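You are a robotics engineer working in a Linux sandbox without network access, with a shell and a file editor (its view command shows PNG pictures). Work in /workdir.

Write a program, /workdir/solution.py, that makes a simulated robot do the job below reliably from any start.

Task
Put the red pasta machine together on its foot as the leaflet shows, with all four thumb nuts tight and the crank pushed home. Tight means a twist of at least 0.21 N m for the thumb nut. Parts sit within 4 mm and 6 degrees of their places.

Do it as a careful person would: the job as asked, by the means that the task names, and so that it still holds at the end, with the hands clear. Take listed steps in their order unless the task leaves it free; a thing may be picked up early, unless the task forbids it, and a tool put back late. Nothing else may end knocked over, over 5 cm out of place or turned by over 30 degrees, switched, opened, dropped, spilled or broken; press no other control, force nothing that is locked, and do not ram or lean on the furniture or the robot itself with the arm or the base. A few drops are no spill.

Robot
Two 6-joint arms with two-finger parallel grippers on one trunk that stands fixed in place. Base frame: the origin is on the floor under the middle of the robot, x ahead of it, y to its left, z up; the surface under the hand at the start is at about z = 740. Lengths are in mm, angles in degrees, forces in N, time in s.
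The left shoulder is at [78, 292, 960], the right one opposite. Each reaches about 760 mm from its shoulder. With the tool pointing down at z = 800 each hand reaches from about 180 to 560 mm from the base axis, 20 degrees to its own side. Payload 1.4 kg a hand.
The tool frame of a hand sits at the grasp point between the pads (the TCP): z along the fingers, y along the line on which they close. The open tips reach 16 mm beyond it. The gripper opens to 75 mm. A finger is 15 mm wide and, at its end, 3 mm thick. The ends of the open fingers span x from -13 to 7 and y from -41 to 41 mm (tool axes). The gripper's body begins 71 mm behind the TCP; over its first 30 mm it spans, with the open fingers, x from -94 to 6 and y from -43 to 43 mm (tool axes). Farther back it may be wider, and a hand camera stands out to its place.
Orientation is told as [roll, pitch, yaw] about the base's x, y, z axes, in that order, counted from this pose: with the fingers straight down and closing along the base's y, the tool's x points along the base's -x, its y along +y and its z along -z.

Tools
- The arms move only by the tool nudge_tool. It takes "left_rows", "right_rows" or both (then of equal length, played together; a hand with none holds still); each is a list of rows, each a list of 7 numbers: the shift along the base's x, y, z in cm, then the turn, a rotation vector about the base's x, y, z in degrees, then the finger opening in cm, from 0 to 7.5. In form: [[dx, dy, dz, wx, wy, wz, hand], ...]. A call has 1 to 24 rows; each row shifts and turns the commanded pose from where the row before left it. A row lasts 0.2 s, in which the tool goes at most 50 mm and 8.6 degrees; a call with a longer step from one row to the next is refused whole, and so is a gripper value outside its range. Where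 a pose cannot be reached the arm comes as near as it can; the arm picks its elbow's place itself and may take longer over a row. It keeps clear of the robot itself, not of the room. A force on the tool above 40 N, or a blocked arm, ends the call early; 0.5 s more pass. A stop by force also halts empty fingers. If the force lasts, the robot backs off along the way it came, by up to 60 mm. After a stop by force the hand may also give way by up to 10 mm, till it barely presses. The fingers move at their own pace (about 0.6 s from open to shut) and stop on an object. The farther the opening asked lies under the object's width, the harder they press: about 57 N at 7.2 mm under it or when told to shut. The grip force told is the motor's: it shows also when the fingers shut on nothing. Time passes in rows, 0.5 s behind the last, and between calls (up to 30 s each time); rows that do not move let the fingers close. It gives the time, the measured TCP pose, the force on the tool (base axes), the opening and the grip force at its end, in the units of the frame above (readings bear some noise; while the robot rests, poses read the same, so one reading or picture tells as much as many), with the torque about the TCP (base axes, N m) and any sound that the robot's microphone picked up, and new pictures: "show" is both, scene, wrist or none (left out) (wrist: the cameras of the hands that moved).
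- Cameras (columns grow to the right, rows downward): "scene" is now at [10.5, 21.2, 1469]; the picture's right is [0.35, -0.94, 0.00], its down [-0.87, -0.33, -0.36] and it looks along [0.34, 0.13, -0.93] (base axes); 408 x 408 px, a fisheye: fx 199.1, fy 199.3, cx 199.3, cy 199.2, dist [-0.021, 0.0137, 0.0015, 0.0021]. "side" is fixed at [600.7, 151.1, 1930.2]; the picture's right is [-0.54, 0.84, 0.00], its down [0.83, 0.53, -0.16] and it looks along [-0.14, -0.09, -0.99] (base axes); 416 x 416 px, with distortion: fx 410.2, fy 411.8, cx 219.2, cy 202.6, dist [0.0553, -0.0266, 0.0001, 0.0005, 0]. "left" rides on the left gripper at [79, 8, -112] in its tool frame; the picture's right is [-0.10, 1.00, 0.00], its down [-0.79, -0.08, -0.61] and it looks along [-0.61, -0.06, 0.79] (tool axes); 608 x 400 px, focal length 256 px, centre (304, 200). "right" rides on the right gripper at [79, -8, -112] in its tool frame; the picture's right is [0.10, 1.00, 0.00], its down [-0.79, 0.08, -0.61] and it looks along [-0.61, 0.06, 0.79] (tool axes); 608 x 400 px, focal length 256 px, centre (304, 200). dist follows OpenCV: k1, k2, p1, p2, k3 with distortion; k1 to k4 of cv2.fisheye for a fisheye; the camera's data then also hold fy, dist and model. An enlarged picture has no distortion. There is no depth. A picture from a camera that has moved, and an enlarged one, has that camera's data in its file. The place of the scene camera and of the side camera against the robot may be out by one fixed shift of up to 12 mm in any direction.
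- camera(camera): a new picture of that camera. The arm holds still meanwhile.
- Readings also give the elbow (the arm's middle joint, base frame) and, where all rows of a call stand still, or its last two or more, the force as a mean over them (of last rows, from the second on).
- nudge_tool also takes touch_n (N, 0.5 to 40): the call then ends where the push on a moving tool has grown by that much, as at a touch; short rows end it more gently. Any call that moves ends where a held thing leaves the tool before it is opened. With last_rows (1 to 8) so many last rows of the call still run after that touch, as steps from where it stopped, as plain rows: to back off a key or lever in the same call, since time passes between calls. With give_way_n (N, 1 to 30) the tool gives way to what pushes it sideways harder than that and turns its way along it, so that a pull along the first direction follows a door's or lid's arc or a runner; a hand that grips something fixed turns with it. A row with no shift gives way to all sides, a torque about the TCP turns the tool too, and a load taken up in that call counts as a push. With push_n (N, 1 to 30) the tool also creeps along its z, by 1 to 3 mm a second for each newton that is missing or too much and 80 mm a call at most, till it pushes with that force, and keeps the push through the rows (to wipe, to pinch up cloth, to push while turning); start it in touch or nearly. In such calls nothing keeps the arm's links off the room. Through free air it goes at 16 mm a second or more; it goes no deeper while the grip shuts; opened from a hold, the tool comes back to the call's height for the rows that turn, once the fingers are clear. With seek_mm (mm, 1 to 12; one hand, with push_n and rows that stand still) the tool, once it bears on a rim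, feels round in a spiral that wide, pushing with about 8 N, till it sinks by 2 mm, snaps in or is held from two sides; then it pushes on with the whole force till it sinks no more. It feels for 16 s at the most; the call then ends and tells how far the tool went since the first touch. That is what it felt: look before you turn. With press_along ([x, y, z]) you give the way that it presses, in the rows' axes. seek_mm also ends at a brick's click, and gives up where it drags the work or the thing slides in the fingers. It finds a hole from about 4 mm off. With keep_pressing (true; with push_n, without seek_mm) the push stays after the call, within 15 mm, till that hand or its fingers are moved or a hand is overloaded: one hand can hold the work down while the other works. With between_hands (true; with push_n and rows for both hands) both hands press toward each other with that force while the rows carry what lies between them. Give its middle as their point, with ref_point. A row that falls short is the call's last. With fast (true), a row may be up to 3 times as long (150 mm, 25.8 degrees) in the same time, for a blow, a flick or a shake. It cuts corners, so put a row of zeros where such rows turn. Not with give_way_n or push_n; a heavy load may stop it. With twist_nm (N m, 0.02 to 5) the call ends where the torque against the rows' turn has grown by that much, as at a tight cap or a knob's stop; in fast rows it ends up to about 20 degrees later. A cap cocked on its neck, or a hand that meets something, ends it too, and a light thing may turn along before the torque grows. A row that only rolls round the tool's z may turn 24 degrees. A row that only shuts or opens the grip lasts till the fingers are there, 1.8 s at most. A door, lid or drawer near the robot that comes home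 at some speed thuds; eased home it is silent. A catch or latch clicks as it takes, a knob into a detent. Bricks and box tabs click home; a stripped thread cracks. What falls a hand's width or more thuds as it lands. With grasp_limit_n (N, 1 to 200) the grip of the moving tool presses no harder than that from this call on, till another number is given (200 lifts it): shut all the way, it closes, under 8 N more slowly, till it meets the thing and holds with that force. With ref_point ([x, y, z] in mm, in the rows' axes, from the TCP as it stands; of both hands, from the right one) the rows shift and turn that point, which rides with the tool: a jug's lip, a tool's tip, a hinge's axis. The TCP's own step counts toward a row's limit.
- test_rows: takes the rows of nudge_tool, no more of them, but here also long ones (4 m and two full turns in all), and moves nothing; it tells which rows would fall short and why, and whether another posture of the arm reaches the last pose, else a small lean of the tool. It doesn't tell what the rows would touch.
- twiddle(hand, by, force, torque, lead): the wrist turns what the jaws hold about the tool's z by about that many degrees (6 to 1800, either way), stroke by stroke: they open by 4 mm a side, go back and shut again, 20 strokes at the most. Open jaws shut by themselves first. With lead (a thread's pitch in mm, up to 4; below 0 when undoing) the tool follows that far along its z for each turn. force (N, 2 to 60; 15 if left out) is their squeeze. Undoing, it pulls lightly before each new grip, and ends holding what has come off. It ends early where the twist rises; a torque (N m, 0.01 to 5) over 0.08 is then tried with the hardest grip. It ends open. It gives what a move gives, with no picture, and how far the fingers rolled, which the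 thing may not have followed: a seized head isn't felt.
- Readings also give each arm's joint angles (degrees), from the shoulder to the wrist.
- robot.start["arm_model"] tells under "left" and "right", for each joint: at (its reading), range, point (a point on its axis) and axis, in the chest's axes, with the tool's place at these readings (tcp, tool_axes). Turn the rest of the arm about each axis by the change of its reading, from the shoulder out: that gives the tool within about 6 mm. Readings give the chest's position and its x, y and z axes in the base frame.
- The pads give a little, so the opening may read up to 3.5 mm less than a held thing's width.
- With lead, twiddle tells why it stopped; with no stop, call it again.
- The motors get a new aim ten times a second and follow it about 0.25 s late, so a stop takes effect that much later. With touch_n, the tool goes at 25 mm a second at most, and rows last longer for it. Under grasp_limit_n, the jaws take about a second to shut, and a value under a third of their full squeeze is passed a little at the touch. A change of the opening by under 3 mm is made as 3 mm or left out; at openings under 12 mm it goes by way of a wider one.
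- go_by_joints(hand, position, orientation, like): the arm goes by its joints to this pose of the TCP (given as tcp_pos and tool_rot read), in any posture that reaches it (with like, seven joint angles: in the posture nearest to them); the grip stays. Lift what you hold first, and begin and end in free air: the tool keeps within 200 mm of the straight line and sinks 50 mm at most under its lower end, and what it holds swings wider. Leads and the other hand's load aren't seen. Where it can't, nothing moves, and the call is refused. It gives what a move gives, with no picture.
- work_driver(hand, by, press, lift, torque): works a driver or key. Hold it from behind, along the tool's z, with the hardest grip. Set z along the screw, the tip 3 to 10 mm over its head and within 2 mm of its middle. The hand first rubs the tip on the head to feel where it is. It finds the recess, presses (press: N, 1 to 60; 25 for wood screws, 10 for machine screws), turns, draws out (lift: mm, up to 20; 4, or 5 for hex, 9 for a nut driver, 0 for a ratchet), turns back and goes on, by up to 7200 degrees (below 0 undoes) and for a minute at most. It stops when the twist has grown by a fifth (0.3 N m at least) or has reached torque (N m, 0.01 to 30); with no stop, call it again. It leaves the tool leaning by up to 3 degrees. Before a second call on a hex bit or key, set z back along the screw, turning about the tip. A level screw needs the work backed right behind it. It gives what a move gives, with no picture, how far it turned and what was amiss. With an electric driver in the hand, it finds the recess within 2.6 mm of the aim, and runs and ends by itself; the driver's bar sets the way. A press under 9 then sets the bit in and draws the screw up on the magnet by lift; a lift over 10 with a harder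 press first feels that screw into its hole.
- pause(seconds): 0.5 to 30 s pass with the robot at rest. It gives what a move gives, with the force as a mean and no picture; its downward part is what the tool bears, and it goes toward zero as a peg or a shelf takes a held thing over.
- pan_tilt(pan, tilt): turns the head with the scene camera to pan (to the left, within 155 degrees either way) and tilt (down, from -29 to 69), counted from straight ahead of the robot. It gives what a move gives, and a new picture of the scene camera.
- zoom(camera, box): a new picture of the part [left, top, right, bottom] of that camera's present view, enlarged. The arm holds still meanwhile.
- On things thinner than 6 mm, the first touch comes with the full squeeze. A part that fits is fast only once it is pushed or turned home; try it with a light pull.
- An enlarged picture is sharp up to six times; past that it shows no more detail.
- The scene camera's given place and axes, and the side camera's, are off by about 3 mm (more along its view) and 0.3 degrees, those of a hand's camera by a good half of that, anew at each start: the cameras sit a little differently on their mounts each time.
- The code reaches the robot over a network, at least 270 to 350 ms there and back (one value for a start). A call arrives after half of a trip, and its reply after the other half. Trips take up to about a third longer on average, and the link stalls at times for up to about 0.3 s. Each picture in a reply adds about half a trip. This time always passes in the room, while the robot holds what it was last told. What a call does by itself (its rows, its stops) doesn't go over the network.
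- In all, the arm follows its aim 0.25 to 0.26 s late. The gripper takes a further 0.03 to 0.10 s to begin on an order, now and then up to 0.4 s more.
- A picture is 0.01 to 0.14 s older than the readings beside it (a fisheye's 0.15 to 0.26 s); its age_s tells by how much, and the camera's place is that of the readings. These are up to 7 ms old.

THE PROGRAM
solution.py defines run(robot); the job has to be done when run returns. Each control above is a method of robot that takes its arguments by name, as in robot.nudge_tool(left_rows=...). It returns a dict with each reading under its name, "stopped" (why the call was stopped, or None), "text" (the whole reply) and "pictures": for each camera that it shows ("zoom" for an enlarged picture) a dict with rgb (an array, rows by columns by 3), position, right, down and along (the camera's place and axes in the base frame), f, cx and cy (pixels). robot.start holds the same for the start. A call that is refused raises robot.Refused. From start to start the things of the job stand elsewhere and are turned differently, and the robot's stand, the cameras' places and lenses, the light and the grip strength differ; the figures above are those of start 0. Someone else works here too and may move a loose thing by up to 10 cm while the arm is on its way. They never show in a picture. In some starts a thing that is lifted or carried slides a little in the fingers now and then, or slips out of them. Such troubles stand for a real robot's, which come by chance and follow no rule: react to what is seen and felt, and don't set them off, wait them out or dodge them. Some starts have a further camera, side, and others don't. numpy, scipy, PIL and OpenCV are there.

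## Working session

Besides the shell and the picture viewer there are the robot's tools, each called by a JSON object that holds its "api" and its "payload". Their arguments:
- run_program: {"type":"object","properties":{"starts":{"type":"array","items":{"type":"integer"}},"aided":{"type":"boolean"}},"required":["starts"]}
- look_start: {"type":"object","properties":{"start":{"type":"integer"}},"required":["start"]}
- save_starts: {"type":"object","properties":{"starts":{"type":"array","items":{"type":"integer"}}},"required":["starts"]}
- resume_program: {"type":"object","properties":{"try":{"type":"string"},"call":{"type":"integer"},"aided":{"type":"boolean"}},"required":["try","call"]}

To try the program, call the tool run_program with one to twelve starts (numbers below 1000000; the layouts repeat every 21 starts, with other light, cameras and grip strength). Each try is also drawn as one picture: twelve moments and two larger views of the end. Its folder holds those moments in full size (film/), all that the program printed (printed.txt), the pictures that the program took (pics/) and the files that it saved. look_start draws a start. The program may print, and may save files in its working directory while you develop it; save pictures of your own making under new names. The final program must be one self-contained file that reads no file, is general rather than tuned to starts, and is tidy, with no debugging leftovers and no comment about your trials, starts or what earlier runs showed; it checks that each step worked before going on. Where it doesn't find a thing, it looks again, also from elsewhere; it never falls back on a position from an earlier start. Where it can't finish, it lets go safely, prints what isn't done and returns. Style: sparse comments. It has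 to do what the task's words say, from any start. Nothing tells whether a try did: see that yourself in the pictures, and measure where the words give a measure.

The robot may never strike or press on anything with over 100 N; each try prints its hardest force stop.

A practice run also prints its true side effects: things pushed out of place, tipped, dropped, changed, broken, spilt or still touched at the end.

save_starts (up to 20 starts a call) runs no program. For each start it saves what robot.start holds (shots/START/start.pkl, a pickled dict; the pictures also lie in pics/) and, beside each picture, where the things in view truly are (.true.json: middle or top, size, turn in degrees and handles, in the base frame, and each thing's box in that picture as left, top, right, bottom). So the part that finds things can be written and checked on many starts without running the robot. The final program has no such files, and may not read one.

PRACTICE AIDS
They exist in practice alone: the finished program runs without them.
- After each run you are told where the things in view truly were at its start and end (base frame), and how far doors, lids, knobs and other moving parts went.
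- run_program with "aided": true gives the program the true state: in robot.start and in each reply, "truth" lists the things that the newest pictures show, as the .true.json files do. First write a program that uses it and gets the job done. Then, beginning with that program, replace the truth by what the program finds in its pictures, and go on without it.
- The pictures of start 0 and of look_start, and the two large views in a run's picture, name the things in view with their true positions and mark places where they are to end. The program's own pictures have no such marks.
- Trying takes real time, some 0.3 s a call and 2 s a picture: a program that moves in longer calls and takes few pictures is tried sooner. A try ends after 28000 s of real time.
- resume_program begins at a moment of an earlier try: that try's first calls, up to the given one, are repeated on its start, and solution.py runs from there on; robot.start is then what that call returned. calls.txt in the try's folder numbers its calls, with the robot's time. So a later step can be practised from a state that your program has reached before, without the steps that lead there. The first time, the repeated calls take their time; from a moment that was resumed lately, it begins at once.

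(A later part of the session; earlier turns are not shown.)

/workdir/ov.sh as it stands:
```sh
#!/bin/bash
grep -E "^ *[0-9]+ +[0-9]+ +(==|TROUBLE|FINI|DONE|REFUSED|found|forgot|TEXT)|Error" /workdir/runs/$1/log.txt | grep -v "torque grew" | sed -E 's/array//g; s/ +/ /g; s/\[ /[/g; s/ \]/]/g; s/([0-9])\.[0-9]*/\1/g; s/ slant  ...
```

```bash
cd /workdir && ./ov.sh 021_start28; echo; ./ov.sh 021_start37; echo; ./ov.sh 021_start21
```

```text
 11 10 == scraper right from [638 -133 747] to [305 175 740] cost 12 final 0 lean 27 27
 33 70 == drag nut right [738 -49 748] [-75 -75 0] cost 27
 37 80 TROUBLE out of reach
 37 80 == drag nut right [748 -41 752] [-45 -45 0] cost 27
 58 114 found [('nut', ([739, -48, 748]), ([-0, -0, 1]))] missing []
 58 114 == drag nut right [739 -48 748] [-75 -75 0] cost 28
 62 130 TROUBLE out of reach
 62 130 == drag nut right [743 -44 749] [-75 -75 0] cost 34
 73 152 == dial frame left from [403 157 770] to [509 81 788] cost 4 final 1 lean 18 18
 108 226 == crank frame right from [677 -237 770] to [327 44 740] cost 10 final 0 lean 36 36
 124 265 == crank frame right from [330 52 771] to [508 -92 788] cost 3 final 1 lean 18 18
 154 331 TROUBLE the crank frame does not sit right
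 154 331 == crank frame right from [511 -99 816] to [508 -92 788] cost 3 final 1 lean 18 18
 185 385 == chute left from [348 -61 757] to [509 -5 794] cost 9 final 1 lean 27 27
 215 449 == scraper right from [310 185 747] to [522 -6 828] cost 5 final 1 lean 27 27
 293 612 == scraper right from [637 -393 747] to [330 100 740] cost 11 final 0 rough 1 lean 15 0 slant [15 -0 -0]
 312 658 == scraper right from [331 100 747] to [495 -5 828] cost 3 final 1 lean 27 27
 345 720 == bearing left from [510 261 755] to [522 -93 840] cost 11 final 1 lean 45 45
 367 765 == bearing left from [565 408 755] to [523 80 840] cost 3 final 1 lean 18 18
 392 812 == bearing left from [468 280 755] to [330 -100 740] cost 5 final 0 lean 0 0
 407 847 == bearing right from [329 -100 755] to [495 -92 840] cost 2 final 1 lean 9 9
 431 893 == bearing left from [556 348 755] to [496 81 840] cost 3 final 1 lean 18 18
 455 939 == roller right from [468 -283 758] to [522 -6 856] cost 2 final 1 lean 12 22
 488 1002 == roller right from [314 -264 760] to [495 -5 856] cost 5 final 1 lean 1 48
 518 1055 == yoke left from [534 162 760] to [305 -25 740] cost 7 final 0 lean 18 18
 535 1094 == yoke right from [305 -25 760] to [508 -92 850] cost 4 final 1 lean 18 18
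 592 1227 == yoke left from [493 493 760] to [509 81 850] cost 5 final 1 lean 18 18
 617 1284 == nut right from [587 -400 748] to [551 -93 882] cost 6 final 1 lean 27 27
 648 1342 == screw right lean 45 range 132
 700 1541 TEXT None ["right hand out of reach, approached as far as the arm can: row 1 (row 1: the arm can't take that pose from t
 702 1544 TEXT stopped in row 2 (right hand): the force on the tool passed its limit at 40 N (the readings are from after the stop
 702 1544 TROUBLE stopped in row 2 (right hand): the force on the tool passed its limit at 40 N (the readings are from after the s
 702 1544 == screw right lean 36 range 126
 703 1546 TEXT None ['stops so far: 1, the hardest at 40 N']
 705 1550 TEXT None ['stops so far: 1, the hardest at 40 N']
 707 1553 TEXT None ['stops so far: 1, the hardest at 40 N']
 708 1555 TEXT None ['stops so far: 1, the hardest at 40 N']
 710 1564 TEXT None ['stops so far: 1, the hardest at 40 N']
 712 1567 TEXT None ['stops so far: 1, the hardest at 40 N']
 713 1568 TEXT None ['stops so far: 1, the hardest at 40 N']
 714 1570 TEXT None ["right hand out of reach, approached as far as the arm can: row 1 (row 1: the arm can't take that pose from t
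 715 1572 TEXT None ['stops so far: 1, the hardest at 40 N']
 716 1573 TEXT None ['stops so far: 1, the hardest at 40 N']
 717 1575 TEXT None ['stops so far: 1, the hardest at 40 N']
 717 1575 TROUBLE out of reach
 717 1575 == screw right lean 36 range 126
 718 1577 TEXT None ['stops so far: 1, the hardest at 40 N']
 720 1581 TEXT None ['stops so far: 1, the hardest at 40 N']
 722 1584 TEXT None ['stops so far: 1, the hardest at 40 N']
 723 1586 TEXT None ['stops so far: 1, the hardest at 40 N']
 724 1592 TEXT None ['stops so far: 1, the hardest at 40 N']
 725 1595 TEXT None ['stops so far: 1, the hardest at 40 N']
 727 1601 TEXT None ['stops so far: 1, the hardest at 40 N']
 729 1604 TEXT None ['stops so far: 1, the hardest at 40 N']
 730 1605 TEXT None ['stops so far: 1, the hardest at 40 N']
 731 1607 TEXT None ['stops so far: 1, the hardest at 40 N']
 733 1613 TEXT None ['stops so far: 1, the hardest at 40 N']
 735 1616 TEXT None ['stops so far: 1, the hardest at 40 N']
 736 1618 TEXT None ['stops so far: 1, the hardest at 40 N']
 737 1619 TEXT None ['stops so far: 1, the hardest at 40 N']
 738 1621 TEXT None ['stops so far: 1, the hardest at 40 N']
 739 1623 TEXT None ['stops so far: 1, the hardest at 40 N']
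 739 1623 TROUBLE missed the nut
 739 1623 == screw right lean 36 range 126
 740 1624 TEXT None ['stops so far: 1, the hardest at 40 N']
 741 1626 TEXT None ['stops so far: 1, the hardest at 40 N']
 743 1630 TEXT None ['stops so far: 1, the hardest at 40 N']
 745 1638 TEXT stopped in row 11 (right hand): the held thing left the tool
 746 1642 TEXT None ['stops so far: 1, the hardest at 40 N']
 748 1645 TEXT None ['stops so far: 1, the hardest at 40 N']
 749 1646 TEXT None ['stops so far: 1, the hardest at 40 N']
 751 1652 TEXT None ['stops so far: 1, the hardest at 40 N']
 753 1655 TEXT None ['stops so far: 1, the hardest at 40 N']
 754 1657 TEXT None ['stops so far: 1, the hardest at 40 N']
 755 1658 TEXT None ['stops so far: 1, the hardest at 40 N']
 756 1664 TEXT None ['stops so far: 1, the hardest at 40 N']
 757 1669 TEXT None ['stops so far: 1, the hardest at 40 N']
 758 1672 TEXT None ['stops so far: 1, the hardest at 40 N']
 760 1676 TEXT None ['stops so far: 1, the hardest at 40 N']
 761 1677 TEXT None ['stops so far: 1, the hardest at 40 N']
 762 1679 TEXT None ['stops so far: 1, the hardest at 40 N']
 763 1680 TEXT None ['stops so far: 1, the hardest at 40 N']
 764 1683 TEXT None ['stops so far: 1, the hardest at 40 N']
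 764 1683 TROUBLE missed the nut
 764 1683 == screw right lean 36 range 126
 765 1684 TEXT None ['stops so far: 1, the hardest at 40 N']
 766 1686 TEXT None ['stops so far: 1, the hardest at 40 N']
 768 1690 TEXT None ['stops so far: 1, the hardest at 40 N']
 770 1693 TEXT None ['stops so far: 1, the hardest at 40 N']
 772 1698 TEXT None ['stops so far: 1, the hardest at 40 N']
 774 1702 TEXT None ['stops so far: 1, the hardest at 40 N']
 775 1703 TEXT None ['stops so far: 1, the hardest at 40 N']
 776 1705 TEXT None ['stops so far: 1, the hardest at 40 N']
 778 1714 TEXT None ['stops so far: 1, the hardest at 40 N']
 780 1717 TEXT None ['stops so far: 1, the hardest at 40 N']
 781 1719 TEXT None ['stops so far: 1, the hardest at 40 N']
 782 1720 TEXT None ['stops so far: 1, the hardest at 40 N']
 784 1723 TEXT None ['stops so far: 1, the hardest at 40 N']
 785 1726 TEXT None ['stops so far: 1, the hardest at 40 N']
 785 1726 == nut right from [480 -425 748] to [305 125 740] cost 9 final 0 lean 0 0
 786 1729 TEXT None ['stops so far: 1, the hardest at 40 N']
 787 1735 TEXT None ['stops so far: 1, the hardest at 40 N']
 788 1737 TEXT None ['stops so far: 1, the hardest at 40 N']
 790 1740 TEXT None ['stops so far: 1, the hardest at 40 N']
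 792 1743 TEXT None ['stops so far: 1, the hardest at 40 N']
 793 1744 TEXT None ['stops so far: 1, the hardest at 40 N']
 794 1746 TEXT None ['stops so far: 1, the hardest at 40 N']
 796 1753 TEXT None ['stops so far: 1, the hardest at 40 N']
 797 1759 TEXT None ['stops so far: 1, the hardest at 40 N']
 798 1763 TEXT None ['stops so far: 1, the hardest at 40 N']
 800 1766 TEXT None ['stops so far: 1, the hardest at 40 N']
 801 1767 TEXT None ['stops so far: 1, the hardest at 40 N']
 802 1770 TEXT None ['stops so far: 1, the hardest at 40 N']
 802 1770 == nut left from [304 121 748] to [552 80 882] cost 7 final 1 lean 27 27
 803 1777 TEXT None ['stops so far: 1, the hardest at 40 N']
 804 1778 TEXT None ['stops so far: 1, the hardest at 40 N']
 805 1782 TEXT None ['stops so far: 1, the hardest at 40 N']
 807 1785 TEXT None ['stops so far: 1, the hardest at 40 N']
 809 1788 TEXT None ['stops so far: 1, the hardest at 40 N']
 810 1789 TEXT None ['stops so far: 1, the hardest at 40 N']
 811 1791 TEXT None ['stops so far: 1, the hardest at 40 N']
 813 1797 TEXT None ['stops so far: 1, the hardest at 40 N']
 815 1799 TEXT None ['stops so far: 1, the hardest at 40 N']
 818 1802 TEXT None ['stops so far: 1, the hardest at 40 N']
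 819 1804 TEXT None ['stops so far: 1, the hardest at 40 N']
 820 1806 TEXT None ['stops so far: 1, the hardest at 40 N']
 822 1808 TEXT None ['stops so far: 1, the hardest at 40 N']
 823 1810 TEXT None ['stops so far: 1, the hardest at 40 N']
 824 1812 TEXT None ['stops so far: 1, the hardest at 40 N']
 826 1814 TEXT None ['stops so far: 1, the hardest at 40 N']
 828 1817 TEXT None ['stops so far: 1, the hardest at 40 N']
 829 1818 TEXT None ['stops so far: 1, the hardest at 40 N']
 831 1820 TEXT None ['stops so far: 1, the hardest at 40 N']
 832 1822 TEXT None ['stops so far: 1, the hardest at 40 N']
 834 1825 TEXT None ['stops so far: 1, the hardest at 40 N']
 835 1826 TEXT None ['stops so far: 1, the hardest at 40 N']
 837 1829 TEXT None ['stops so far: 1, the hardest at 40 N']
 839 1831 TEXT None ['stops so far: 1, the hardest at 40 N']
 840 1833 TEXT None ['stops so far: 1, the hardest at 40 N']
 841 1834 TEXT None ['stops so far: 1, the hardest at 40 N']
 843 1837 TEXT None ['stops so far: 1, the hardest at 40 N']
 844 1838 TEXT None ['stops so far: 1, the hardest at 40 N']
 845 1840 TEXT None ['stops so far: 1, the hardest at 40 N']
 847 1843 TEXT None ['stops so far: 1, the hardest at 40 N']
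 848 1844 TEXT None ['stops so far: 1, the hardest at 40 N']
 850 1848 TEXT None ['stops so far: 1, the hardest at 40 N']
 851 1849 TEXT None ['stops so far: 1, the hardest at 40 N']
 852 1852 TEXT None ['stops so far: 1, the hardest at 40 N']
 852 1852 == screw left lean 45 range 126
 853 1853 TEXT None ['stops so far: 1, the hardest at 40 N']
 854 1858 TEXT None ['stops so far: 1, the hardest at 40 N']
 855 1858 TROUBLE the nut is gone
 856 1863 TEXT None ['stops so far: 1, the hardest at 40 N']
 857 1867 TEXT None ['stops so far: 1, the hardest at 40 N']
 866 1868 forgot nut [772 -36 747] -0 0
 866 1868 found [] missing ['nut']
 866 1868 found [('nut', ([736 , -65, 753]), ([0, 1, -0]))] missing ['nut']
 867 1878 TEXT None ['stops so far: 1, the hardest at 40 N']
 869 1878 found [] missing ['nut']
 869 1878 found [] missing ['nut']
 870 1878 found [] missing ['nut']
 870 1878 found [] missing ['nut']
 871 1878 found [] missing ['nut']
 871 1878 found [] missing ['nut']
 872 1878 found [] missing ['nut']
 872 1878 found [] missing ['nut']
 873 1878 found [] missing ['nut']
 873 1878 found [] missing ['nut']
 874 1878 found [] missing ['nut']
 874 1878 found [] missing ['nut']
 875 1886 TEXT None ['stops so far: 1, the hardest at 40 N']
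 877 1886 found [] missing ['nut']
 877 1886 found [] missing ['nut']
 878 1886 found [] missing ['nut']
 878 1886 found [] missing ['nut']
 879 1886 found [] missing ['nut']
 879 1886 found [] missing ['nut']
 880 1886 found [] missing ['nut']
 880 1886 found [] missing ['nut']
 881 1886 found [] missing ['nut']
 881 1886 found [] missing ['nut']
 882 1886 found [] missing ['nut']
 882 1886 found [] missing ['nut']
 883 1894 TEXT None ['stops so far: 1, the hardest at 40 N']
 885 1894 found [] missing ['nut']
 885 1894 found [] missing ['nut']
 886 1894 found [] missing ['nut']
 886 1894 found [] missing ['nut']
 887 1894 found [] missing ['nut']
 887 1894 found [] missing ['nut']
 888 1894 found [] missing ['nut']
 888 1894 found [] missing ['nut']
 889 1894 found [] missing ['nut']
 889 1894 found [] missing ['nut']
 890 1894 found [] missing ['nut']
 890 1894 found [] missing ['nut']
 891 1901 TEXT None ['stops so far: 1, the hardest at 40 N']
 892 1905 TEXT None ['stops so far: 1, the hardest at 40 N']
 894 1905 found [] missing ['nut']
 894 1905 found [] missing ['nut']
 895 1905 found [] missing ['nut']
 895 1905 found [] missing ['nut']
 896 1905 found [] missing ['nut']
 896 1905 found [] missing ['nut']
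 897 1905 found [] missing ['nut']
 897 1905 found [] missing ['nut']
 898 1905 found [] missing ['nut']
 898 1905 found [] missing ['nut']
 899 1905 found [] missing ['nut']
 899 1905 found [] missing ['nut']
 900 1913 TEXT None ['stops so far: 1, the hardest at 40 N']
 902 1913 found [] missing ['nut']
 902 1913 found [] missing ['nut']
 903 1913 found [] missing ['nut']
 903 1913 found [] missing ['nut']
 904 1913 found [] missing ['nut']
 904 1913 found [] missing ['nut']
 905 1913 found [] missing ['nut']
 905 1913 found [] missing ['nut']
 906 1913 found [] missing ['nut']
 906 1913 found [] missing ['nut']
 907 1913 found [] missing ['nut']
 907 1913 found [] missing ['nut']
 908 1918 TEXT None ['stops so far: 1, the hardest at 40 N']
 909 1922 TEXT None ['stops so far: 1, the hardest at 40 N']
 911 1922 found [] missing ['nut']
 911 1922 found [] missing ['nut']
 912 1922 found [] missing ['nut']
 912 1922 found [] missing ['nut']
 913 1922 found [] missing ['nut']
 913 1922 found [] missing ['nut']
 914 1922 found [] missing ['nut']
 914 1922 found [] missing ['nut']
 915 1922 found [] missing ['nut']
 915 1922 found [] missing ['nut']
 916 1922 found [] missing ['nut']
 916 1922 found [] missing ['nut']
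 916 1922 == nut right from [661 -53 748] to [305 125 740] cost 19 final 0 lean 45 45
 917 1932 TEXT None ['stops so far: 1, the hardest at 40 N']
 919 1935 TEXT None ['stops so far: 1, the hardest at 40 N']
 921 1938 TEXT None ['stops so far: 1, the hardest at 40 N']
 922 1940 TEXT None ['stops so far: 1, the hardest at 40 N']
 923 1941 TEXT None ['stops so far: 1, the hardest at 40 N']
 924 1943 TEXT None ['stops so far: 1, the hardest at 40 N']
 925 1945 TEXT None ['stops so far: 1, the hardest at 40 N']
 926 1947 TEXT None ['stops so far: 1, the hardest at 40 N']
 928 1954 TEXT None ['stops so far: 1, the hardest at 40 N']
 929 1956 TEXT None ['stops so far: 1, the hardest at 40 N']
 931 1960 TEXT None ['stops so far: 1, the hardest at 40 N']
 932 1962 TEXT None ['stops so far: 1, the hardest at 40 N']
 933 1964 TEXT None ['stops so far: 1, the hardest at 40 N']
 933 1964 == nut left from [307 129 748] to [552 80 882] cost 7 final 1 lean 27 27
 934 1965 TEXT None ['stops so far: 1, the hardest at 40 N']
 935 1970 TEXT None ['stops so far: 1, the hardest at 40 N']
 936 1974 TEXT None ['stops so far: 1, the hardest at 40 N']
 938 1977 TEXT None ['stops so far: 1, the hardest at 40 N']
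 940 1980 TEXT None ['stops so far: 1, the hardest at 40 N']
 941 1981 TEXT None ['stops so far: 1, the hardest at 40 N']
 942 1982 TEXT None ['stops so far: 1, the hardest at 40 N']
 943 1985 TEXT None ['stops so far: 1, the hardest at 40 N']
 945 1990 TEXT None ['stops so far: 1, the hardest at 40 N']
 947 1993 TEXT None ['stops so far: 1, the hardest at 40 N']
 950 1996 TEXT None ['stops so far: 1, the hardest at 40 N']
 951 1998 TEXT None ['stops so far: 1, the hardest at 40 N']
 952 2000 TEXT None ['stops so far: 1, the hardest at 40 N']
 954 2002 TEXT None ['stops so far: 1, the hardest at 40 N']
 955 2004 TEXT None ['stops so far: 1, the hardest at 40 N']
< truncated lines 268-711 >
...dest at 40 N']
1531 2917 TEXT None ['stops so far: 1, the hardest at 40 N']
1532 2919 TEXT None ['stops so far: 1, the hardest at 40 N']
1533 2921 TEXT None ['stops so far: 1, the hardest at 40 N']
1535 2923 TEXT None ['stops so far: 1, the hardest at 40 N']
1536 2925 TEXT None ['stops so far: 1, the hardest at 40 N']
1537 2927 TEXT None ['stops so far: 1, the hardest at 40 N']
1538 2929 TEXT None ['stops so far: 1, the hardest at 40 N']
1539 2931 TEXT None ['stops so far: 1, the hardest at 40 N']
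1540 2932 TEXT None ['stops so far: 1, the hardest at 40 N']
1541 2934 TEXT None ['stops so far: 1, the hardest at 40 N']
1544 2938 TEXT None ['stops so far: 1, the hardest at 40 N']
1545 2940 TEXT None ['stops so far: 1, the hardest at 40 N']
1546 2941 TEXT None ['stops so far: 1, the hardest at 40 N']
1548 2944 TEXT None ['stops so far: 1, the hardest at 40 N']
1549 2946 TEXT None ['stops so far: 1, the hardest at 40 N']
1550 2947 TEXT None ['stops so far: 1, the hardest at 40 N']
1552 2950 TEXT None ['stops so far: 1, the hardest at 40 N']
1553 2952 TEXT None ['stops so far: 1, the hardest at 40 N']
1554 2953 TEXT None ['stops so far: 1, the hardest at 40 N']
1555 2955 TEXT None ['stops so far: 1, the hardest at 40 N']
1556 2957 TEXT None ['stops so far: 1, the hardest at 40 N']
1557 2959 TEXT None ['stops so far: 1, the hardest at 40 N']
1558 2961 TEXT None ['stops so far: 1, the hardest at 40 N']
1561 2964 TEXT None ['stops so far: 1, the hardest at 40 N']
1562 2966 TEXT None ['stops so far: 1, the hardest at 40 N']
1563 2968 TEXT None ['stops so far: 1, the hardest at 40 N']
1565 2970 TEXT None ['stops so far: 1, the hardest at 40 N']
1566 2972 TEXT None ['stops so far: 1, the hardest at 40 N']
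1567 2974 TEXT None ['stops so far: 1, the hardest at 40 N']
1569 2976 TEXT None ['stops so far: 1, the hardest at 40 N']
1570 2978 TEXT None ['stops so far: 1, the hardest at 40 N']
1571 2980 TEXT None ['stops so far: 1, the hardest at 40 N']
1572 2982 TEXT None ['stops so far: 1, the hardest at 40 N']
1573 2983 TEXT None ['stops so far: 1, the hardest at 40 N']
1574 2985 TEXT None ['stops so far: 1, the hardest at 40 N']
1575 2987 TEXT None ['stops so far: 1, the hardest at 40 N']
1578 2990 TEXT None ['stops so far: 1, the hardest at 40 N']
1579 2992 TEXT None ['stops so far: 1, the hardest at 40 N']
1580 2994 TEXT None ['stops so far: 1, the hardest at 40 N']
1582 2997 TEXT None ['stops so far: 1, the hardest at 40 N']
1583 2998 TEXT None ['stops so far: 1, the hardest at 40 N']
1584 3000 TEXT None ['stops so far: 1, the hardest at 40 N']
1586 3003 TEXT None ['stops so far: 1, the hardest at 40 N']
1587 3005 TEXT None ['stops so far: 1, the hardest at 40 N']
1588 3006 TEXT None ['stops so far: 1, the hardest at 40 N']
1589 3008 TEXT None ['stops so far: 1, the hardest at 40 N']
1590 3010 TEXT None ['stops so far: 1, the hardest at 40 N']
1591 3012 TEXT None ['stops so far: 1, the hardest at 40 N']
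1592 3013 TEXT None ['stops so far: 1, the hardest at 40 N']
1595 3017 TEXT None ['stops so far: 1, the hardest at 40 N']
1596 3019 TEXT None ['stops so far: 1, the hardest at 40 N']
1597 3020 TEXT None ['stops so far: 1, the hardest at 40 N']
1599 3023 TEXT None ['stops so far: 1, the hardest at 40 N']
1600 3025 TEXT None ['stops so far: 1, the hardest at 40 N']
1601 3026 TEXT None ['stops so far: 1, the hardest at 40 N']
1603 3029 TEXT None ['stops so far: 1, the hardest at 40 N']
1604 3030 TEXT None ['stops so far: 1, the hardest at 40 N']
1605 3032 TEXT None ['stops so far: 1, the hardest at 40 N']
1606 3034 TEXT None ['stops so far: 1, the hardest at 40 N']
1607 3036 TEXT None ['stops so far: 1, the hardest at 40 N']
1608 3038 TEXT None ['stops so far: 1, the hardest at 40 N']
1609 3040 TEXT None ['stops so far: 1, the hardest at 40 N']
1612 3043 TEXT None ['stops so far: 1, the hardest at 40 N']
1613 3044 TEXT None ['stops so far: 1, the hardest at 40 N']
1614 3046 TEXT None ['stops so far: 1, the hardest at 40 N']
1616 3049 TEXT None ['stops so far: 1, the hardest at 40 N']
1617 3050 TEXT None ['stops so far: 1, the hardest at 40 N']
1618 3052 TEXT None ['stops so far: 1, the hardest at 40 N']
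1620 3055 TEXT None ['stops so far: 1, the hardest at 40 N']
1621 3056 TEXT None ['stops so far: 1, the hardest at 40 N']
1622 3058 TEXT None ['stops so far: 1, the hardest at 40 N']
1623 3060 TEXT None ['stops so far: 1, the hardest at 40 N']
1624 3062 TEXT None ['stops so far: 1, the hardest at 40 N']
1625 3063 TEXT None ['stops so far: 1, the hardest at 40 N']
1626 3065 TEXT None ['stops so far: 1, the hardest at 40 N']
1627 3065 TROUBLE the nut does not go on

 11 11 == drag nut right [617 -40 748] [0 -60 0] cost 20
 37 65 found [] missing ['nut']
 37 65 found [('nut', ([620, -64, 753]), ([0, 1, -0]))] missing []
 37 65 == nut right from [620 -64 753] to [305 -383 753] cost 24 final 0 gap 3 lean 31 31
 55 112 == dial frame left from [662 44 770] to [333 444 740] cost 15 final 0 rough 1 lean 41 36 slant [15 -0 -20]
 66 140 TROUBLE the dial frame is gone
 77 152 forgot nut [301 -374 753] -0 0
 77 152 found [('dial frame', ([662, 44, 770]), ([0, 0, 1]))] missing ['nut']
 77 152 found [('nut', ([315, -377, 753]), ([0, 1, -0]))] missing []
 77 152 == dial frame left from [662 44 770] to [333 419 740] cost 15 final 0 rough 1 lean 41 36 slant [15 -0 -20]
 79 167 TROUBLE the dial frame is gone
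 89 176 found [('dial frame', ([662, 44, 770]), ([0, 0, 1]))] missing []
 89 176 == dial frame left from [662 44 770] to [333 419 740] cost 15 final 0 rough 1 lean 41 36 slant [15 -0 -20]
 103 218 == dial frame left from [334 427 771] to [516 129 788] cost 4 final 1 lean 18 18
 129 267 == crank frame right from [751 -100 770] to [358 -469 740] cost 23 final 0 rough 1 lean 44 9 slant [42 0 20]
 147 312 == crank frame right from [356 -476 771] to [515 -44 788] cost 4 final 1 lean 27 27
 175 367 == crank right from [411 -399 749] to [515 -67 818] cost 10 final 1 lean 9 13
 198 414 == push right [0 0 -0] [6 55 94 0 28 100]
 228 475 DONE

 11 11 == drag nut left [635 73 748] [15 -45 0] cost 45
 20 48 TROUBLE the nut is gone
 30 56 found [('nut', ([635, 73, 748]), ([0, 0, 1]))] missing []
 30 56 == drag nut left [635 73 748] [15 -75 0] cost 37
 42 88 == nut right from [657 3 748] to [305 150 740] cost 13 final 0 lean 45 45
 59 128 TROUBLE missed the nut
 59 128 == nut right from [655 6 749] to [380 75 740] cost 18 final 0 lean 44 45
 61 131 TROUBLE the nut is gone
 73 146 found [('nut', ([739, -48, 748]), ([-0, 0, 1]))] missing []
 73 146 == drag nut right [739 -48 748] [-120 0 0] cost 21
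 95 184 found [('nut', ([716 , -48, 748]), ([-0, 0, 1]))] missing []
 95 184 == drag nut right [716 -48 748] [-90 0 0] cost 19
 97 196 TROUBLE the nut is not as it seemed
 97 196 == drag nut right [716 -48 753] [-120 0 0] cost 21
 119 227 found [] missing ['nut']
 119 227 found [('nut', ([690, -71, 748]), ([0, 0, -1]))] missing []
 119 227 == dial frame left from [533 373 770] to [335 503 740] cost 7 final 0 lean 9 9
 134 264 == dial frame left from [330 500 771] to [517 185 788] cost 4 final 1 lean 18 18
 159 317 == crank frame right from [603 -125 770] to [517 11 788] cost 5 final 1 lean 27 27
 187 377 == crank right from [410 -339 749] to [517 -11 818] cost 13 final 1 lean 27 29
 276 557 TROUBLE the crank does not go in
 283 582 == crank right from [353 -400 749] to [517 -11 818] cost 15 final 1 lean 36 37
 286 587 TROUBLE the crank is gone
 298 600 found [('crank', ([363, -402, 749]), ([1, -0, -0]))] missing []
 298 600 == crank right from [363 -402 749] to [517 -11 818] cost 12 final 1 lean 27 29
 300 611 TROUBLE the crank is gone
 310 618 found [] missing ['crank']
 310 618 found [] missing ['crank']
 313 630 found [] missing ['crank']
 313 630 found [] missing ['crank']
 314 630 found [] missing ['crank']
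 314 630 found [] missing ['crank']
 315 630 found [] missing ['crank']
 315 630 found [] missing ['crank']
 316 630 found [] missing ['crank']
 316 630 found [] missing ['crank']
 317 630 found [] missing ['crank']
 317 630 found [] missing ['crank']
 318 630 found [] missing ['crank']
 318 630 found [] missing ['crank']
 321 639 found [] missing ['crank']
 321 639 found [] missing ['crank']
 322 639 found [('crank', ([292, -388, 751]), ([1 , 0, -0]))] missing []
 326 639 == crank right from [292 -388 751] to [517 -11 818] cost 13 final 1 lean 21 21
 329 652 TROUBLE the crank is gone
 341 665 found [] missing ['crank']
 341 665 found [] missing ['crank']
 344 676 found [] missing ['crank']
 344 676 found [] missing ['crank']
 345 676 found [] missing ['crank']
 345 676 found [] missing ['crank']
 346 676 found [] missing ['crank']
 346 676 found [] missing ['crank']
 347 676 found [] missing ['crank']
 347 676 found [] missing ['crank']
 348 676 found [] missing ['crank']
 348 676 found [] missing ['crank']
 349 676 found [] missing ['crank']
 349 676 found [] missing ['crank']
 352 685 found [] missing ['crank']
 352 685 found [] missing ['crank']
 353 685 found [] missing ['crank']
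 353 685 found [] missing ['crank']
 354 685 found [] missing ['crank']
 354 685 found [] missing ['crank']
 355 685 found [] missing ['crank']
 355 685 found [] missing ['crank']
 356 685 found [] missing ['crank']
 356 685 found [] missing ['crank']
 357 685 found [] missing ['crank']
 357 685 found [] missing ['crank']
 360 693 found [] missing ['crank']
 360 693 found [] missing ['crank']
 361 693 found [] missing ['crank']
 361 693 found [] missing ['crank']
 362 693 found [] missing ['crank']
 362 693 found [] missing ['crank']
 363 693 found [] missing ['crank']
 363 693 found [] missing ['crank']
 364 693 found [] missing ['crank']
 364 693 found [] missing ['crank']
 365 693 found [] missing ['crank']
 365 693 found [] missing ['crank']
 369 704 found [] missing ['crank']
 369 704 found [] missing ['crank']
 370 704 found [] missing ['crank']
 370 704 found [] missing ['crank']
 371 704 found [] missing ['crank']
 371 704 found [] missing ['crank']
 372 704 found [] missing ['crank']
 372 704 found [] missing ['crank']
 373 704 found [] missing ['crank']
 373 704 found [] missing ['crank']
 374 704 found [] missing ['crank']
 374 704 found [] missing ['crank']
 377 713 found [] missing ['crank']
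 377 713 found [] missing ['crank']
 378 713 found [] missing ['crank']
 378 713 found [] missing ['crank']
 379 713 found [] missing ['crank']
 379 713 found [] missing ['crank']
 380 713 found [] missing ['crank']
 380 713 found [] missing ['crank']
 381 713 found [] missing ['crank']
 381 713 found [] missing ['crank']
 382 713 found [] missing ['crank']
 382 713 found [] missing ['crank']
 385 723 found [] missing ['crank']
 385 723 found [] missing ['crank']
 386 723 found [] missing ['crank']
 386 723 found [] missing ['crank']
 387 723 found [] missing ['crank']
 387 723 found [] missing ['crank']
 388 723 found [] missing ['crank']
 388 723 found [] missing ['crank']
 389 723 found [] missing ['crank']
 389 723 found [] missing ['crank']
 390 723 found [] missing ['crank']
 390 723 found [] missing ['crank']
 390 723 TROUBLE no crank can be reached
 402 739 found [('crank', ([363, -402, 749]), ([1, -0, -0]))] missing []
 402 739 == crank right from [363 -402 749] to [517 -11 818] cost 12 final 1 lean 27 29
 405 752 TROUBLE the crank is gone
 415 759 found [] missing ['crank']
 415 759 found [] missing ['crank']
 418 770 found [] missing ['crank']
 418 770 found [] missing ['crank']
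 419 770 found [] missing ['crank']
 419 770 found [] missing ['crank']
 420 770 found [] missing ['crank']
 420 770 found [] missing ['crank']
 421 770 found [] missing ['crank']
 421 770 found [] missing ['crank']
 422 770 found [] missing ['crank']
 422 770 found [] missing ['crank']
 423 770 found [] missing ['crank']
 423 770 found [] missing ['crank']
 426 780 found [] missing ['crank']
 426 780 found [] missing ['crank']
 427 780 found [('crank', ([292, -388, 751]), ([1 , 0, -0]))] missing []
 431 780 == crank right from [292 -388 751] to [517 -11 818] cost 13 final 1 lean 21 21
 435 794 TROUBLE the crank is gone
 447 808 found [] missing ['crank']
 447 808 found [] missing ['crank']
 450 819 found [] missing ['crank']
 450 819 found [] missing ['crank']
 451 819 found [] missing ['crank']
 451 819 found [] missing ['crank']
 452 819 found [] missing ['crank']
 452 819 found [] missing ['crank']
 453 819 found [] missing ['crank']
 453 819 found [] missing ['crank']
 454 819 found [] missing ['crank']
 454 819 found [] missing ['crank']
 455 819 found [] missing ['crank']
 455 819 found [] missing ['crank']
 458 828 found [] missing ['crank']
 458 828 found [] missing ['crank']
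 459 828 found [] missing ['crank']
 459 828 found [] missing ['crank']
 460 828 found [] missing ['crank']
 460 828 found [] missing ['crank']
 461 828 found [] missing ['crank']
 461 828 found [] missing ['crank']
 462 828 found [] missing ['crank']
 462 828 found [] missing ['crank']
 463 828 found [] missing ['crank']
 463 828 found [] missing ['crank']
 466 836 found [] missing ['crank']
 466 836 found [] missing ['crank']
 467 836 found [] missing ['crank']
 467 836 found [] missing ['crank']
 468 836 found [] missing ['crank']
 468 836 found [] missing ['crank']
 469 836 found [] missing ['crank']
 469 836 found [] missing ['crank']
 470 836 found [] missing ['crank']
 470 836 found [] missing ['crank']
 471 836 found [] missing ['crank']
 471 836 found [] missing ['crank']
 475 848 found [] missing ['crank']
 475 848 found [] missing ['crank']
 476 848 found [] missing ['crank']
 476 848 found [] missing ['crank']
 477 848 found [] missing ['crank']
 477 848 found [] missing ['crank']
 478 848 found [] missing ['crank']
 478 848 found [] missing ['crank']
 479 848 found [] missing ['crank']
 479 848 found [] missing ['crank']
 480 848 found [] missing ['crank']
 480 848 found [] missing ['crank']
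 483 856 found [] missing ['crank']
 483 856 found [] missing ['crank']
 484 856 found [] missing ['crank']
 484 856 found [] missing ['crank']
 485 856 found [] missing ['crank']
 485 856 found [] missing ['crank']
 486 856 found [] missing ['crank']
 486 856 found [] missing ['crank']
 487 856 found [] missing ['crank']
 487 856 found [] missing ['crank']
 488 856 found [] missing ['crank']
 488 856 found [] missing ['crank']
 491 865 found [] missing ['crank']
 491 865 found [] missing ['crank']
 492 865 found [] missing ['crank']
 492 865 found [] missing ['crank']
 493 865 found [] missing ['crank']
 493 865 found [] missing ['crank']
 494 865 found [] missing ['crank']
 494 865 found [] missing ['crank']
 495 865 found [] missing ['crank']
 495 865 found [] missing ['crank']
 496 865 found [] missing ['crank']
 496 865 found [] missing ['crank']
 496 865 TROUBLE no crank can be reached
 508 881 found [('crank', ([363, -402, 749]), ([1, -0, -0]))] missing []
 508 881 == crank right from [363 -402 749] to [517 -11 818] cost 12 final 1 lean 27 29
 510 892 TROUBLE the crank is gone
```

```bash
cd /workdir; cat ov.sh; cat lg.sh; wc -l src/*; cat mk.sh; cat x1.py
```

```text
#!/bin/bash
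grep -E "^ *[0-9]+ +[0-9]+ +(==|TROUBLE|FINI|DONE|REFUSED|found|forgot|TEXT)|Error" /workdir/runs/$1/log.txt | grep -v "torque grew" | sed -E 's/array//g; s/ +/ /g; s/\[ /[/g; s/ \]/]/g; s/([0-9])\.[0-9]*/\1/g; s/ slant \[-?0 -?0 -?0\]//; s/ pinch.*//; s/ rough 0//; s/ gap 9//; s/; the commanded pose.*//' | cut -c1-130
#!/bin/bash
# lg.sh run from to [pattern]
awk -v a=$2 -v b=$3 '$1 ~ /^[0-9]+$/ && $1>=a && $1<=b' /workdir/runs/$1/log.txt | grep -E "${4:-.}" | sed -E 's/array//g; s/ +/ /g; s/\[ /[/g; s/ \]/]/g' | cut -c1-170
   101 src/a_math.py
    92 src/b_shapes.py
   119 src/c_parts.py
   345 src/d_arm.py
   239 src/e_view.py
   258 src/f_bench.py
   580 src/g_plan.py
   273 src/h_eyes.py
   441 src/i_hands.py
   183 src/j_job.py
  2631 total
#!/bin/bash
# usage: mk.sh '{"until":10}' [extra.py]
cd /workdir; echo "${1:-{\}}" > setup.json; cat src/*.py dev.py $2 > solution.py; python -c "import ast;ast.parse(open('solution.py').read())"; python -m pyflakes solution.py 2>/dev/null | grep -v 'redefinition\|imported but' | head
def crank_tests(self, arm, crank, seat):
    t0 = arm.tool(); q = arm.q; way = seat[:3, 1]; at = apply(inv(t0), seat[:3, 3]); f = 0
    def to(g, hold=3):
        nonlocal f
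        arm.send([arm.rest_aim(q, np.r_[x * way, 0, 0, 0], at) for x in [*np.linspace(f, g, int(abs(g - f) / 3) + 2)] + [g] * hold]); f = g
        log('   push test', g, offset(arm.tool(), t0), arm.force)
    for g in (15, 28, 34, 0, -3, -5.5, 0, 20, 0): to(g)
    self.eyes.gauge_crank(arm, crank, seat)
Hands.crank_tests = crank_tests
def short_job(job):
    L = START % 21; nuts = slots('nut')
    order = slots(*FRAMES) + {0: slots('crank') + slots('yoke')[:1] + nuts[1:2], 16: slots('crank'), 3: []}.get(L, [])
    job.to_do = order + [s for st in STEPS for s in st if s not in order]; SETUP['until'] = 19 - len(order)
    job.work()
def mixed(job):
    if START % 21 in SETUP['short']: SETUP['secs'] = SETUP['short_secs']; short_job(job)
    else: job.work()
```

```bash
cd /workdir; cat src/j_job.py
```

```text
# ---------------------------------------------------------------- the job

# Where a hand looks round from, and how it is turned there.
LOOKOUTS = [((520, 270, 910), -55), ((330, 170, 1010), -45), ((400, 300, 1000), 10)]


class Job:
    def __init__(self, robot):
        self.bench, self.arms = Bench(), [Arm(robot, name) for name in SIDES]
        self.eyes, self.planner = Eyes(robot, self.bench, self.arms), Planner(self.bench, self.arms)
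        self.hands = Hands(self.arms, self.bench, self.eyes, self.planner)
        self.to_do, self.placed, self.unfound = [slot for step in STEPS for slot in step], None, []

    def begin(self):
        for arm in self.arms:
            lifted = np.r_[0.7 * arm.q[0], PARK[1:]]
            arm.follow(arm.sweep(arm.q, lifted) + arm.sweep(lifted, ALOFT))
            arm.parked = True
        self.eyes.survey()

    def seat(self, slot):
        return self.bench.foot.place @ pose(rz(slot[2]), slot[1])

    def shift(self, thing, dearest=32):
        """One go at bringing a part to a handier place; tells whether there was a way."""
        goals = goals_for(thing.kind, self.seat(next(slot for slot in self.to_do if slot[0] == thing.kind)))
        move = self.planner.plan(thing, goals, True)
        if move:
            self.carry(thing, move, goals)
            return True
        cost, *drag = self.planner.drag(thing)
        if cost < dearest:
            log('== drag', thing.kind, drag[0].name, thing.middle(), drag[2], 'cost %.1f' % cost)  # DEBUG
            thing.moves += 1
            self.hands.drag(thing, *drag)
        return cost < dearest

    def clear_back(self):
        """Fetches a part that the machine would hide from the hands; tells whether there was one."""
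        for thing in self.bench.things:
            x, y, _ = apply(inv(self.bench.foot.place), thing.middle())
            if x > 50 and abs(y) < 170 and thing.kind not in FRAMES and thing.moves < 7:
                if np.isinf(self.planner.hardship(thing, thing.place)) and self.shift(thing, 90):
                    return True
        return False

    def fetch(self, things):
        """One go at bringing one of these parts within reach, if need be by moving its neighbours away."""
        loose = [t for t in self.bench.things if not t.fitted and not self.bench.in_machine(t)]
        things = [t for t in things if t in loose]
        gaps = {other: min(t.shape.distance(apply(inv(t.place) @ other.place, other.shape.at)).min() for t in things)
                for other in loose if things and other not in things and not other.moves}
        neighbours = sorted((other for other in gaps if gaps[other] < 70), key=gaps.get)
        return any(self.shift(t) for t in things + neighbours) or any(self.shift(t, np.inf) for t in things)

    def carry(self, thing, move, goals):
        """Picks a part up; gives the goal that it can be taken to, or sets it down."""
        arm = move.arm
        log('== %s %s from' % (thing.kind, arm.name), thing.middle(), 'to', move.target.place[:3, 3], 'cost %.1f final %d rough %d gap %d' % (move.cost, move.target.final, move.rough, move.gap), 'lean', lean(thing.place @ move.tool), lean(move.target.place @ move.grip), 'slant', rotvec(inv(move.grip) @ move.tool).round(), 'pinch', apply(move.grip, PINCH), move.grip[:3, 1])  # DEBUG
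        self.hands.pick(thing, move)
        target = self.planner.best_target(arm, goals if move.target.final else [move.target])
        target = target or self.planner.best_target(arm, self.planner.waystations(thing, goals))
        if not target:
            return self.hands.put_back(arm)
        return target if target.final else self.hands.set_down(arm, target)

    def mount(self, kind, seat):
        """One go at bringing a part of this kind to its seat or nearer to it."""
        goals, things = goals_for(kind, seat), [t for t in self.bench.things if t.kind == kind and not t.fitted]
        plans = [plan for plan in ((self.planner.plan(t, goals), t) for t in things) if plan[0]]
        if not plans:
            if self.fetch(things):
                return
            raise Trouble(f'no {kind} can be reached')
        move, thing = min(plans, key=lambda plan: plan[0].cost + 6 * (not plan[0].target.final))
        arm, target = move.arm, self.carry(thing, move, goals)
        if not target:
            return
        log('   goal', offset(target.place, seat), 'lean', lean(target.place @ inv(arm.in_hand)))  # DEBUG
        thing.failures.append((arm, move.tool))
        self.hands.insert(arm, target)
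        thing.fitted, self.placed, thing.failures = True, thing, []
        if kind == 'crank':
            self.hands.swing_down(arm, seat)
        self.hands.let_go(arm, self.hands.release_opening(arm))
        if kind not in ('nut', 'crank') and not self.eyes.check_seat(arm, thing, target.seat):
            self.placed = None
            raise Trouble(f'the {kind} does not sit right')

    def step(self, slot):
        """One go at a step of the leaflet; tells whether it is done."""
        kind, seat = slot[0], self.seat(slot)
        if not any(t.fitted for t in self.bench.things) and self.clear_back():
            return False
        if not self.placed:
            self.mount(kind, seat)
            if self.placed and kind in ('nut', 'crank'): self.checkpoint()  # DEBUG
        if not self.placed:
            return False
        if kind == 'nut':
            self.hands.screw_down(self.placed, seat)
        if kind == 'crank':
            self.hands.push_home(self.placed, seat)
        self.placed = None
        return True

    def search(self):
        """Looks for the missing parts from the head, then through the hands' cameras."""
        for arm in self.arms:
            if np.abs(arm.q - ALOFT).max() > 12:
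                self.hands.travel(arm, ALOFT)
        self.eyes.look_over()
        for arm, (at, yaw) in itertools.product(self.arms, LOOKOUTS):
            if self.bench.missing():
                self.hands.gauge(arm)
                self.hands.travel(arm, arm.joints(pose(rz(yaw * arm.side) @ ry(-15) @ DOWN, np.multiply(at, (1, arm.side, 1)))))
                self.eyes.look_round(arm)
        self.unfound = self.bench.missing()
        if self.unfound:
            self.bench.phantoms = []

    def empty_hands(self, trouble=None):
        for arm in self.arms:
            thing = arm.held
            if thing and thing.fitted:
                self.hands.let_go(arm, arm.width + 16)
            elif thing and (isinstance(trouble, Slipped) or arm.width < 1):
                self.bench.things.remove(thing)
                self.hands.let_go(arm, max(arm.opening, 30))
            elif thing:
                self.hands.put_back(arm)

    def recover(self, trouble):
        if isinstance(trouble, Lost):
            self.bench.things.remove(trouble.thing)
            self.bench.phantoms += [trouble.thing] * trouble.thing.unproven
            self.placed = None
        self.empty_hands(trouble)

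    def work(self):
        trouble, setbacks = None, 0
        while self.to_do and setbacks < 30:
            try:
                if trouble:
                    self.recover(trouble)
                trouble, kind = None, self.to_do[0][0]
                self.checkpoint()  # DEBUG
                at_hand = self.placed or any(t.kind == kind and not t.fitted for t in self.bench.things)
                if self.bench.missing() != self.unfound or not at_hand:
                    self.search()
                setbacks += 0.5
                if self.step(self.to_do[0]):
                    self.to_do, setbacks = self.to_do[1:], 0
            except Exception as error:
                if isinstance(error, Done): raise  # DEBUG
                trouble, setbacks = error, setbacks + 1
                log('TROUBLE', error if isinstance(error, Trouble) else traceback.format_exc())  # DEBUG
                self.troubles = getattr(self, 'troubles', 0) + 1  # DEBUG
                if self.troubles > SETUP.get('troubles', 4): raise  # DEBUG
        if self.to_do:
            raise trouble or Trouble(f'no headway with the {self.to_do[0][0]}')

    def finish(self):
        """Leaves the hands empty and clear."""
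        for arm in self.arms:
            for action in (self.empty_hands, lambda: self.hands.travel(arm, PARK)):
                try:
                    action()
                except Exception as error:
                    print(f'The {arm.name} hand could not be cleared: {error}')


def run(robot):
    job = Job(robot)
    try:
        job.begin()
        job.work()
    except Exception as error:
        print(f'Stopped: {error}')
    job.finish()
    print('Not done: ' + ', '.join(kind for kind, _, _ in job.to_do) if job.to_do else 'The pasta machine is put together.')
```

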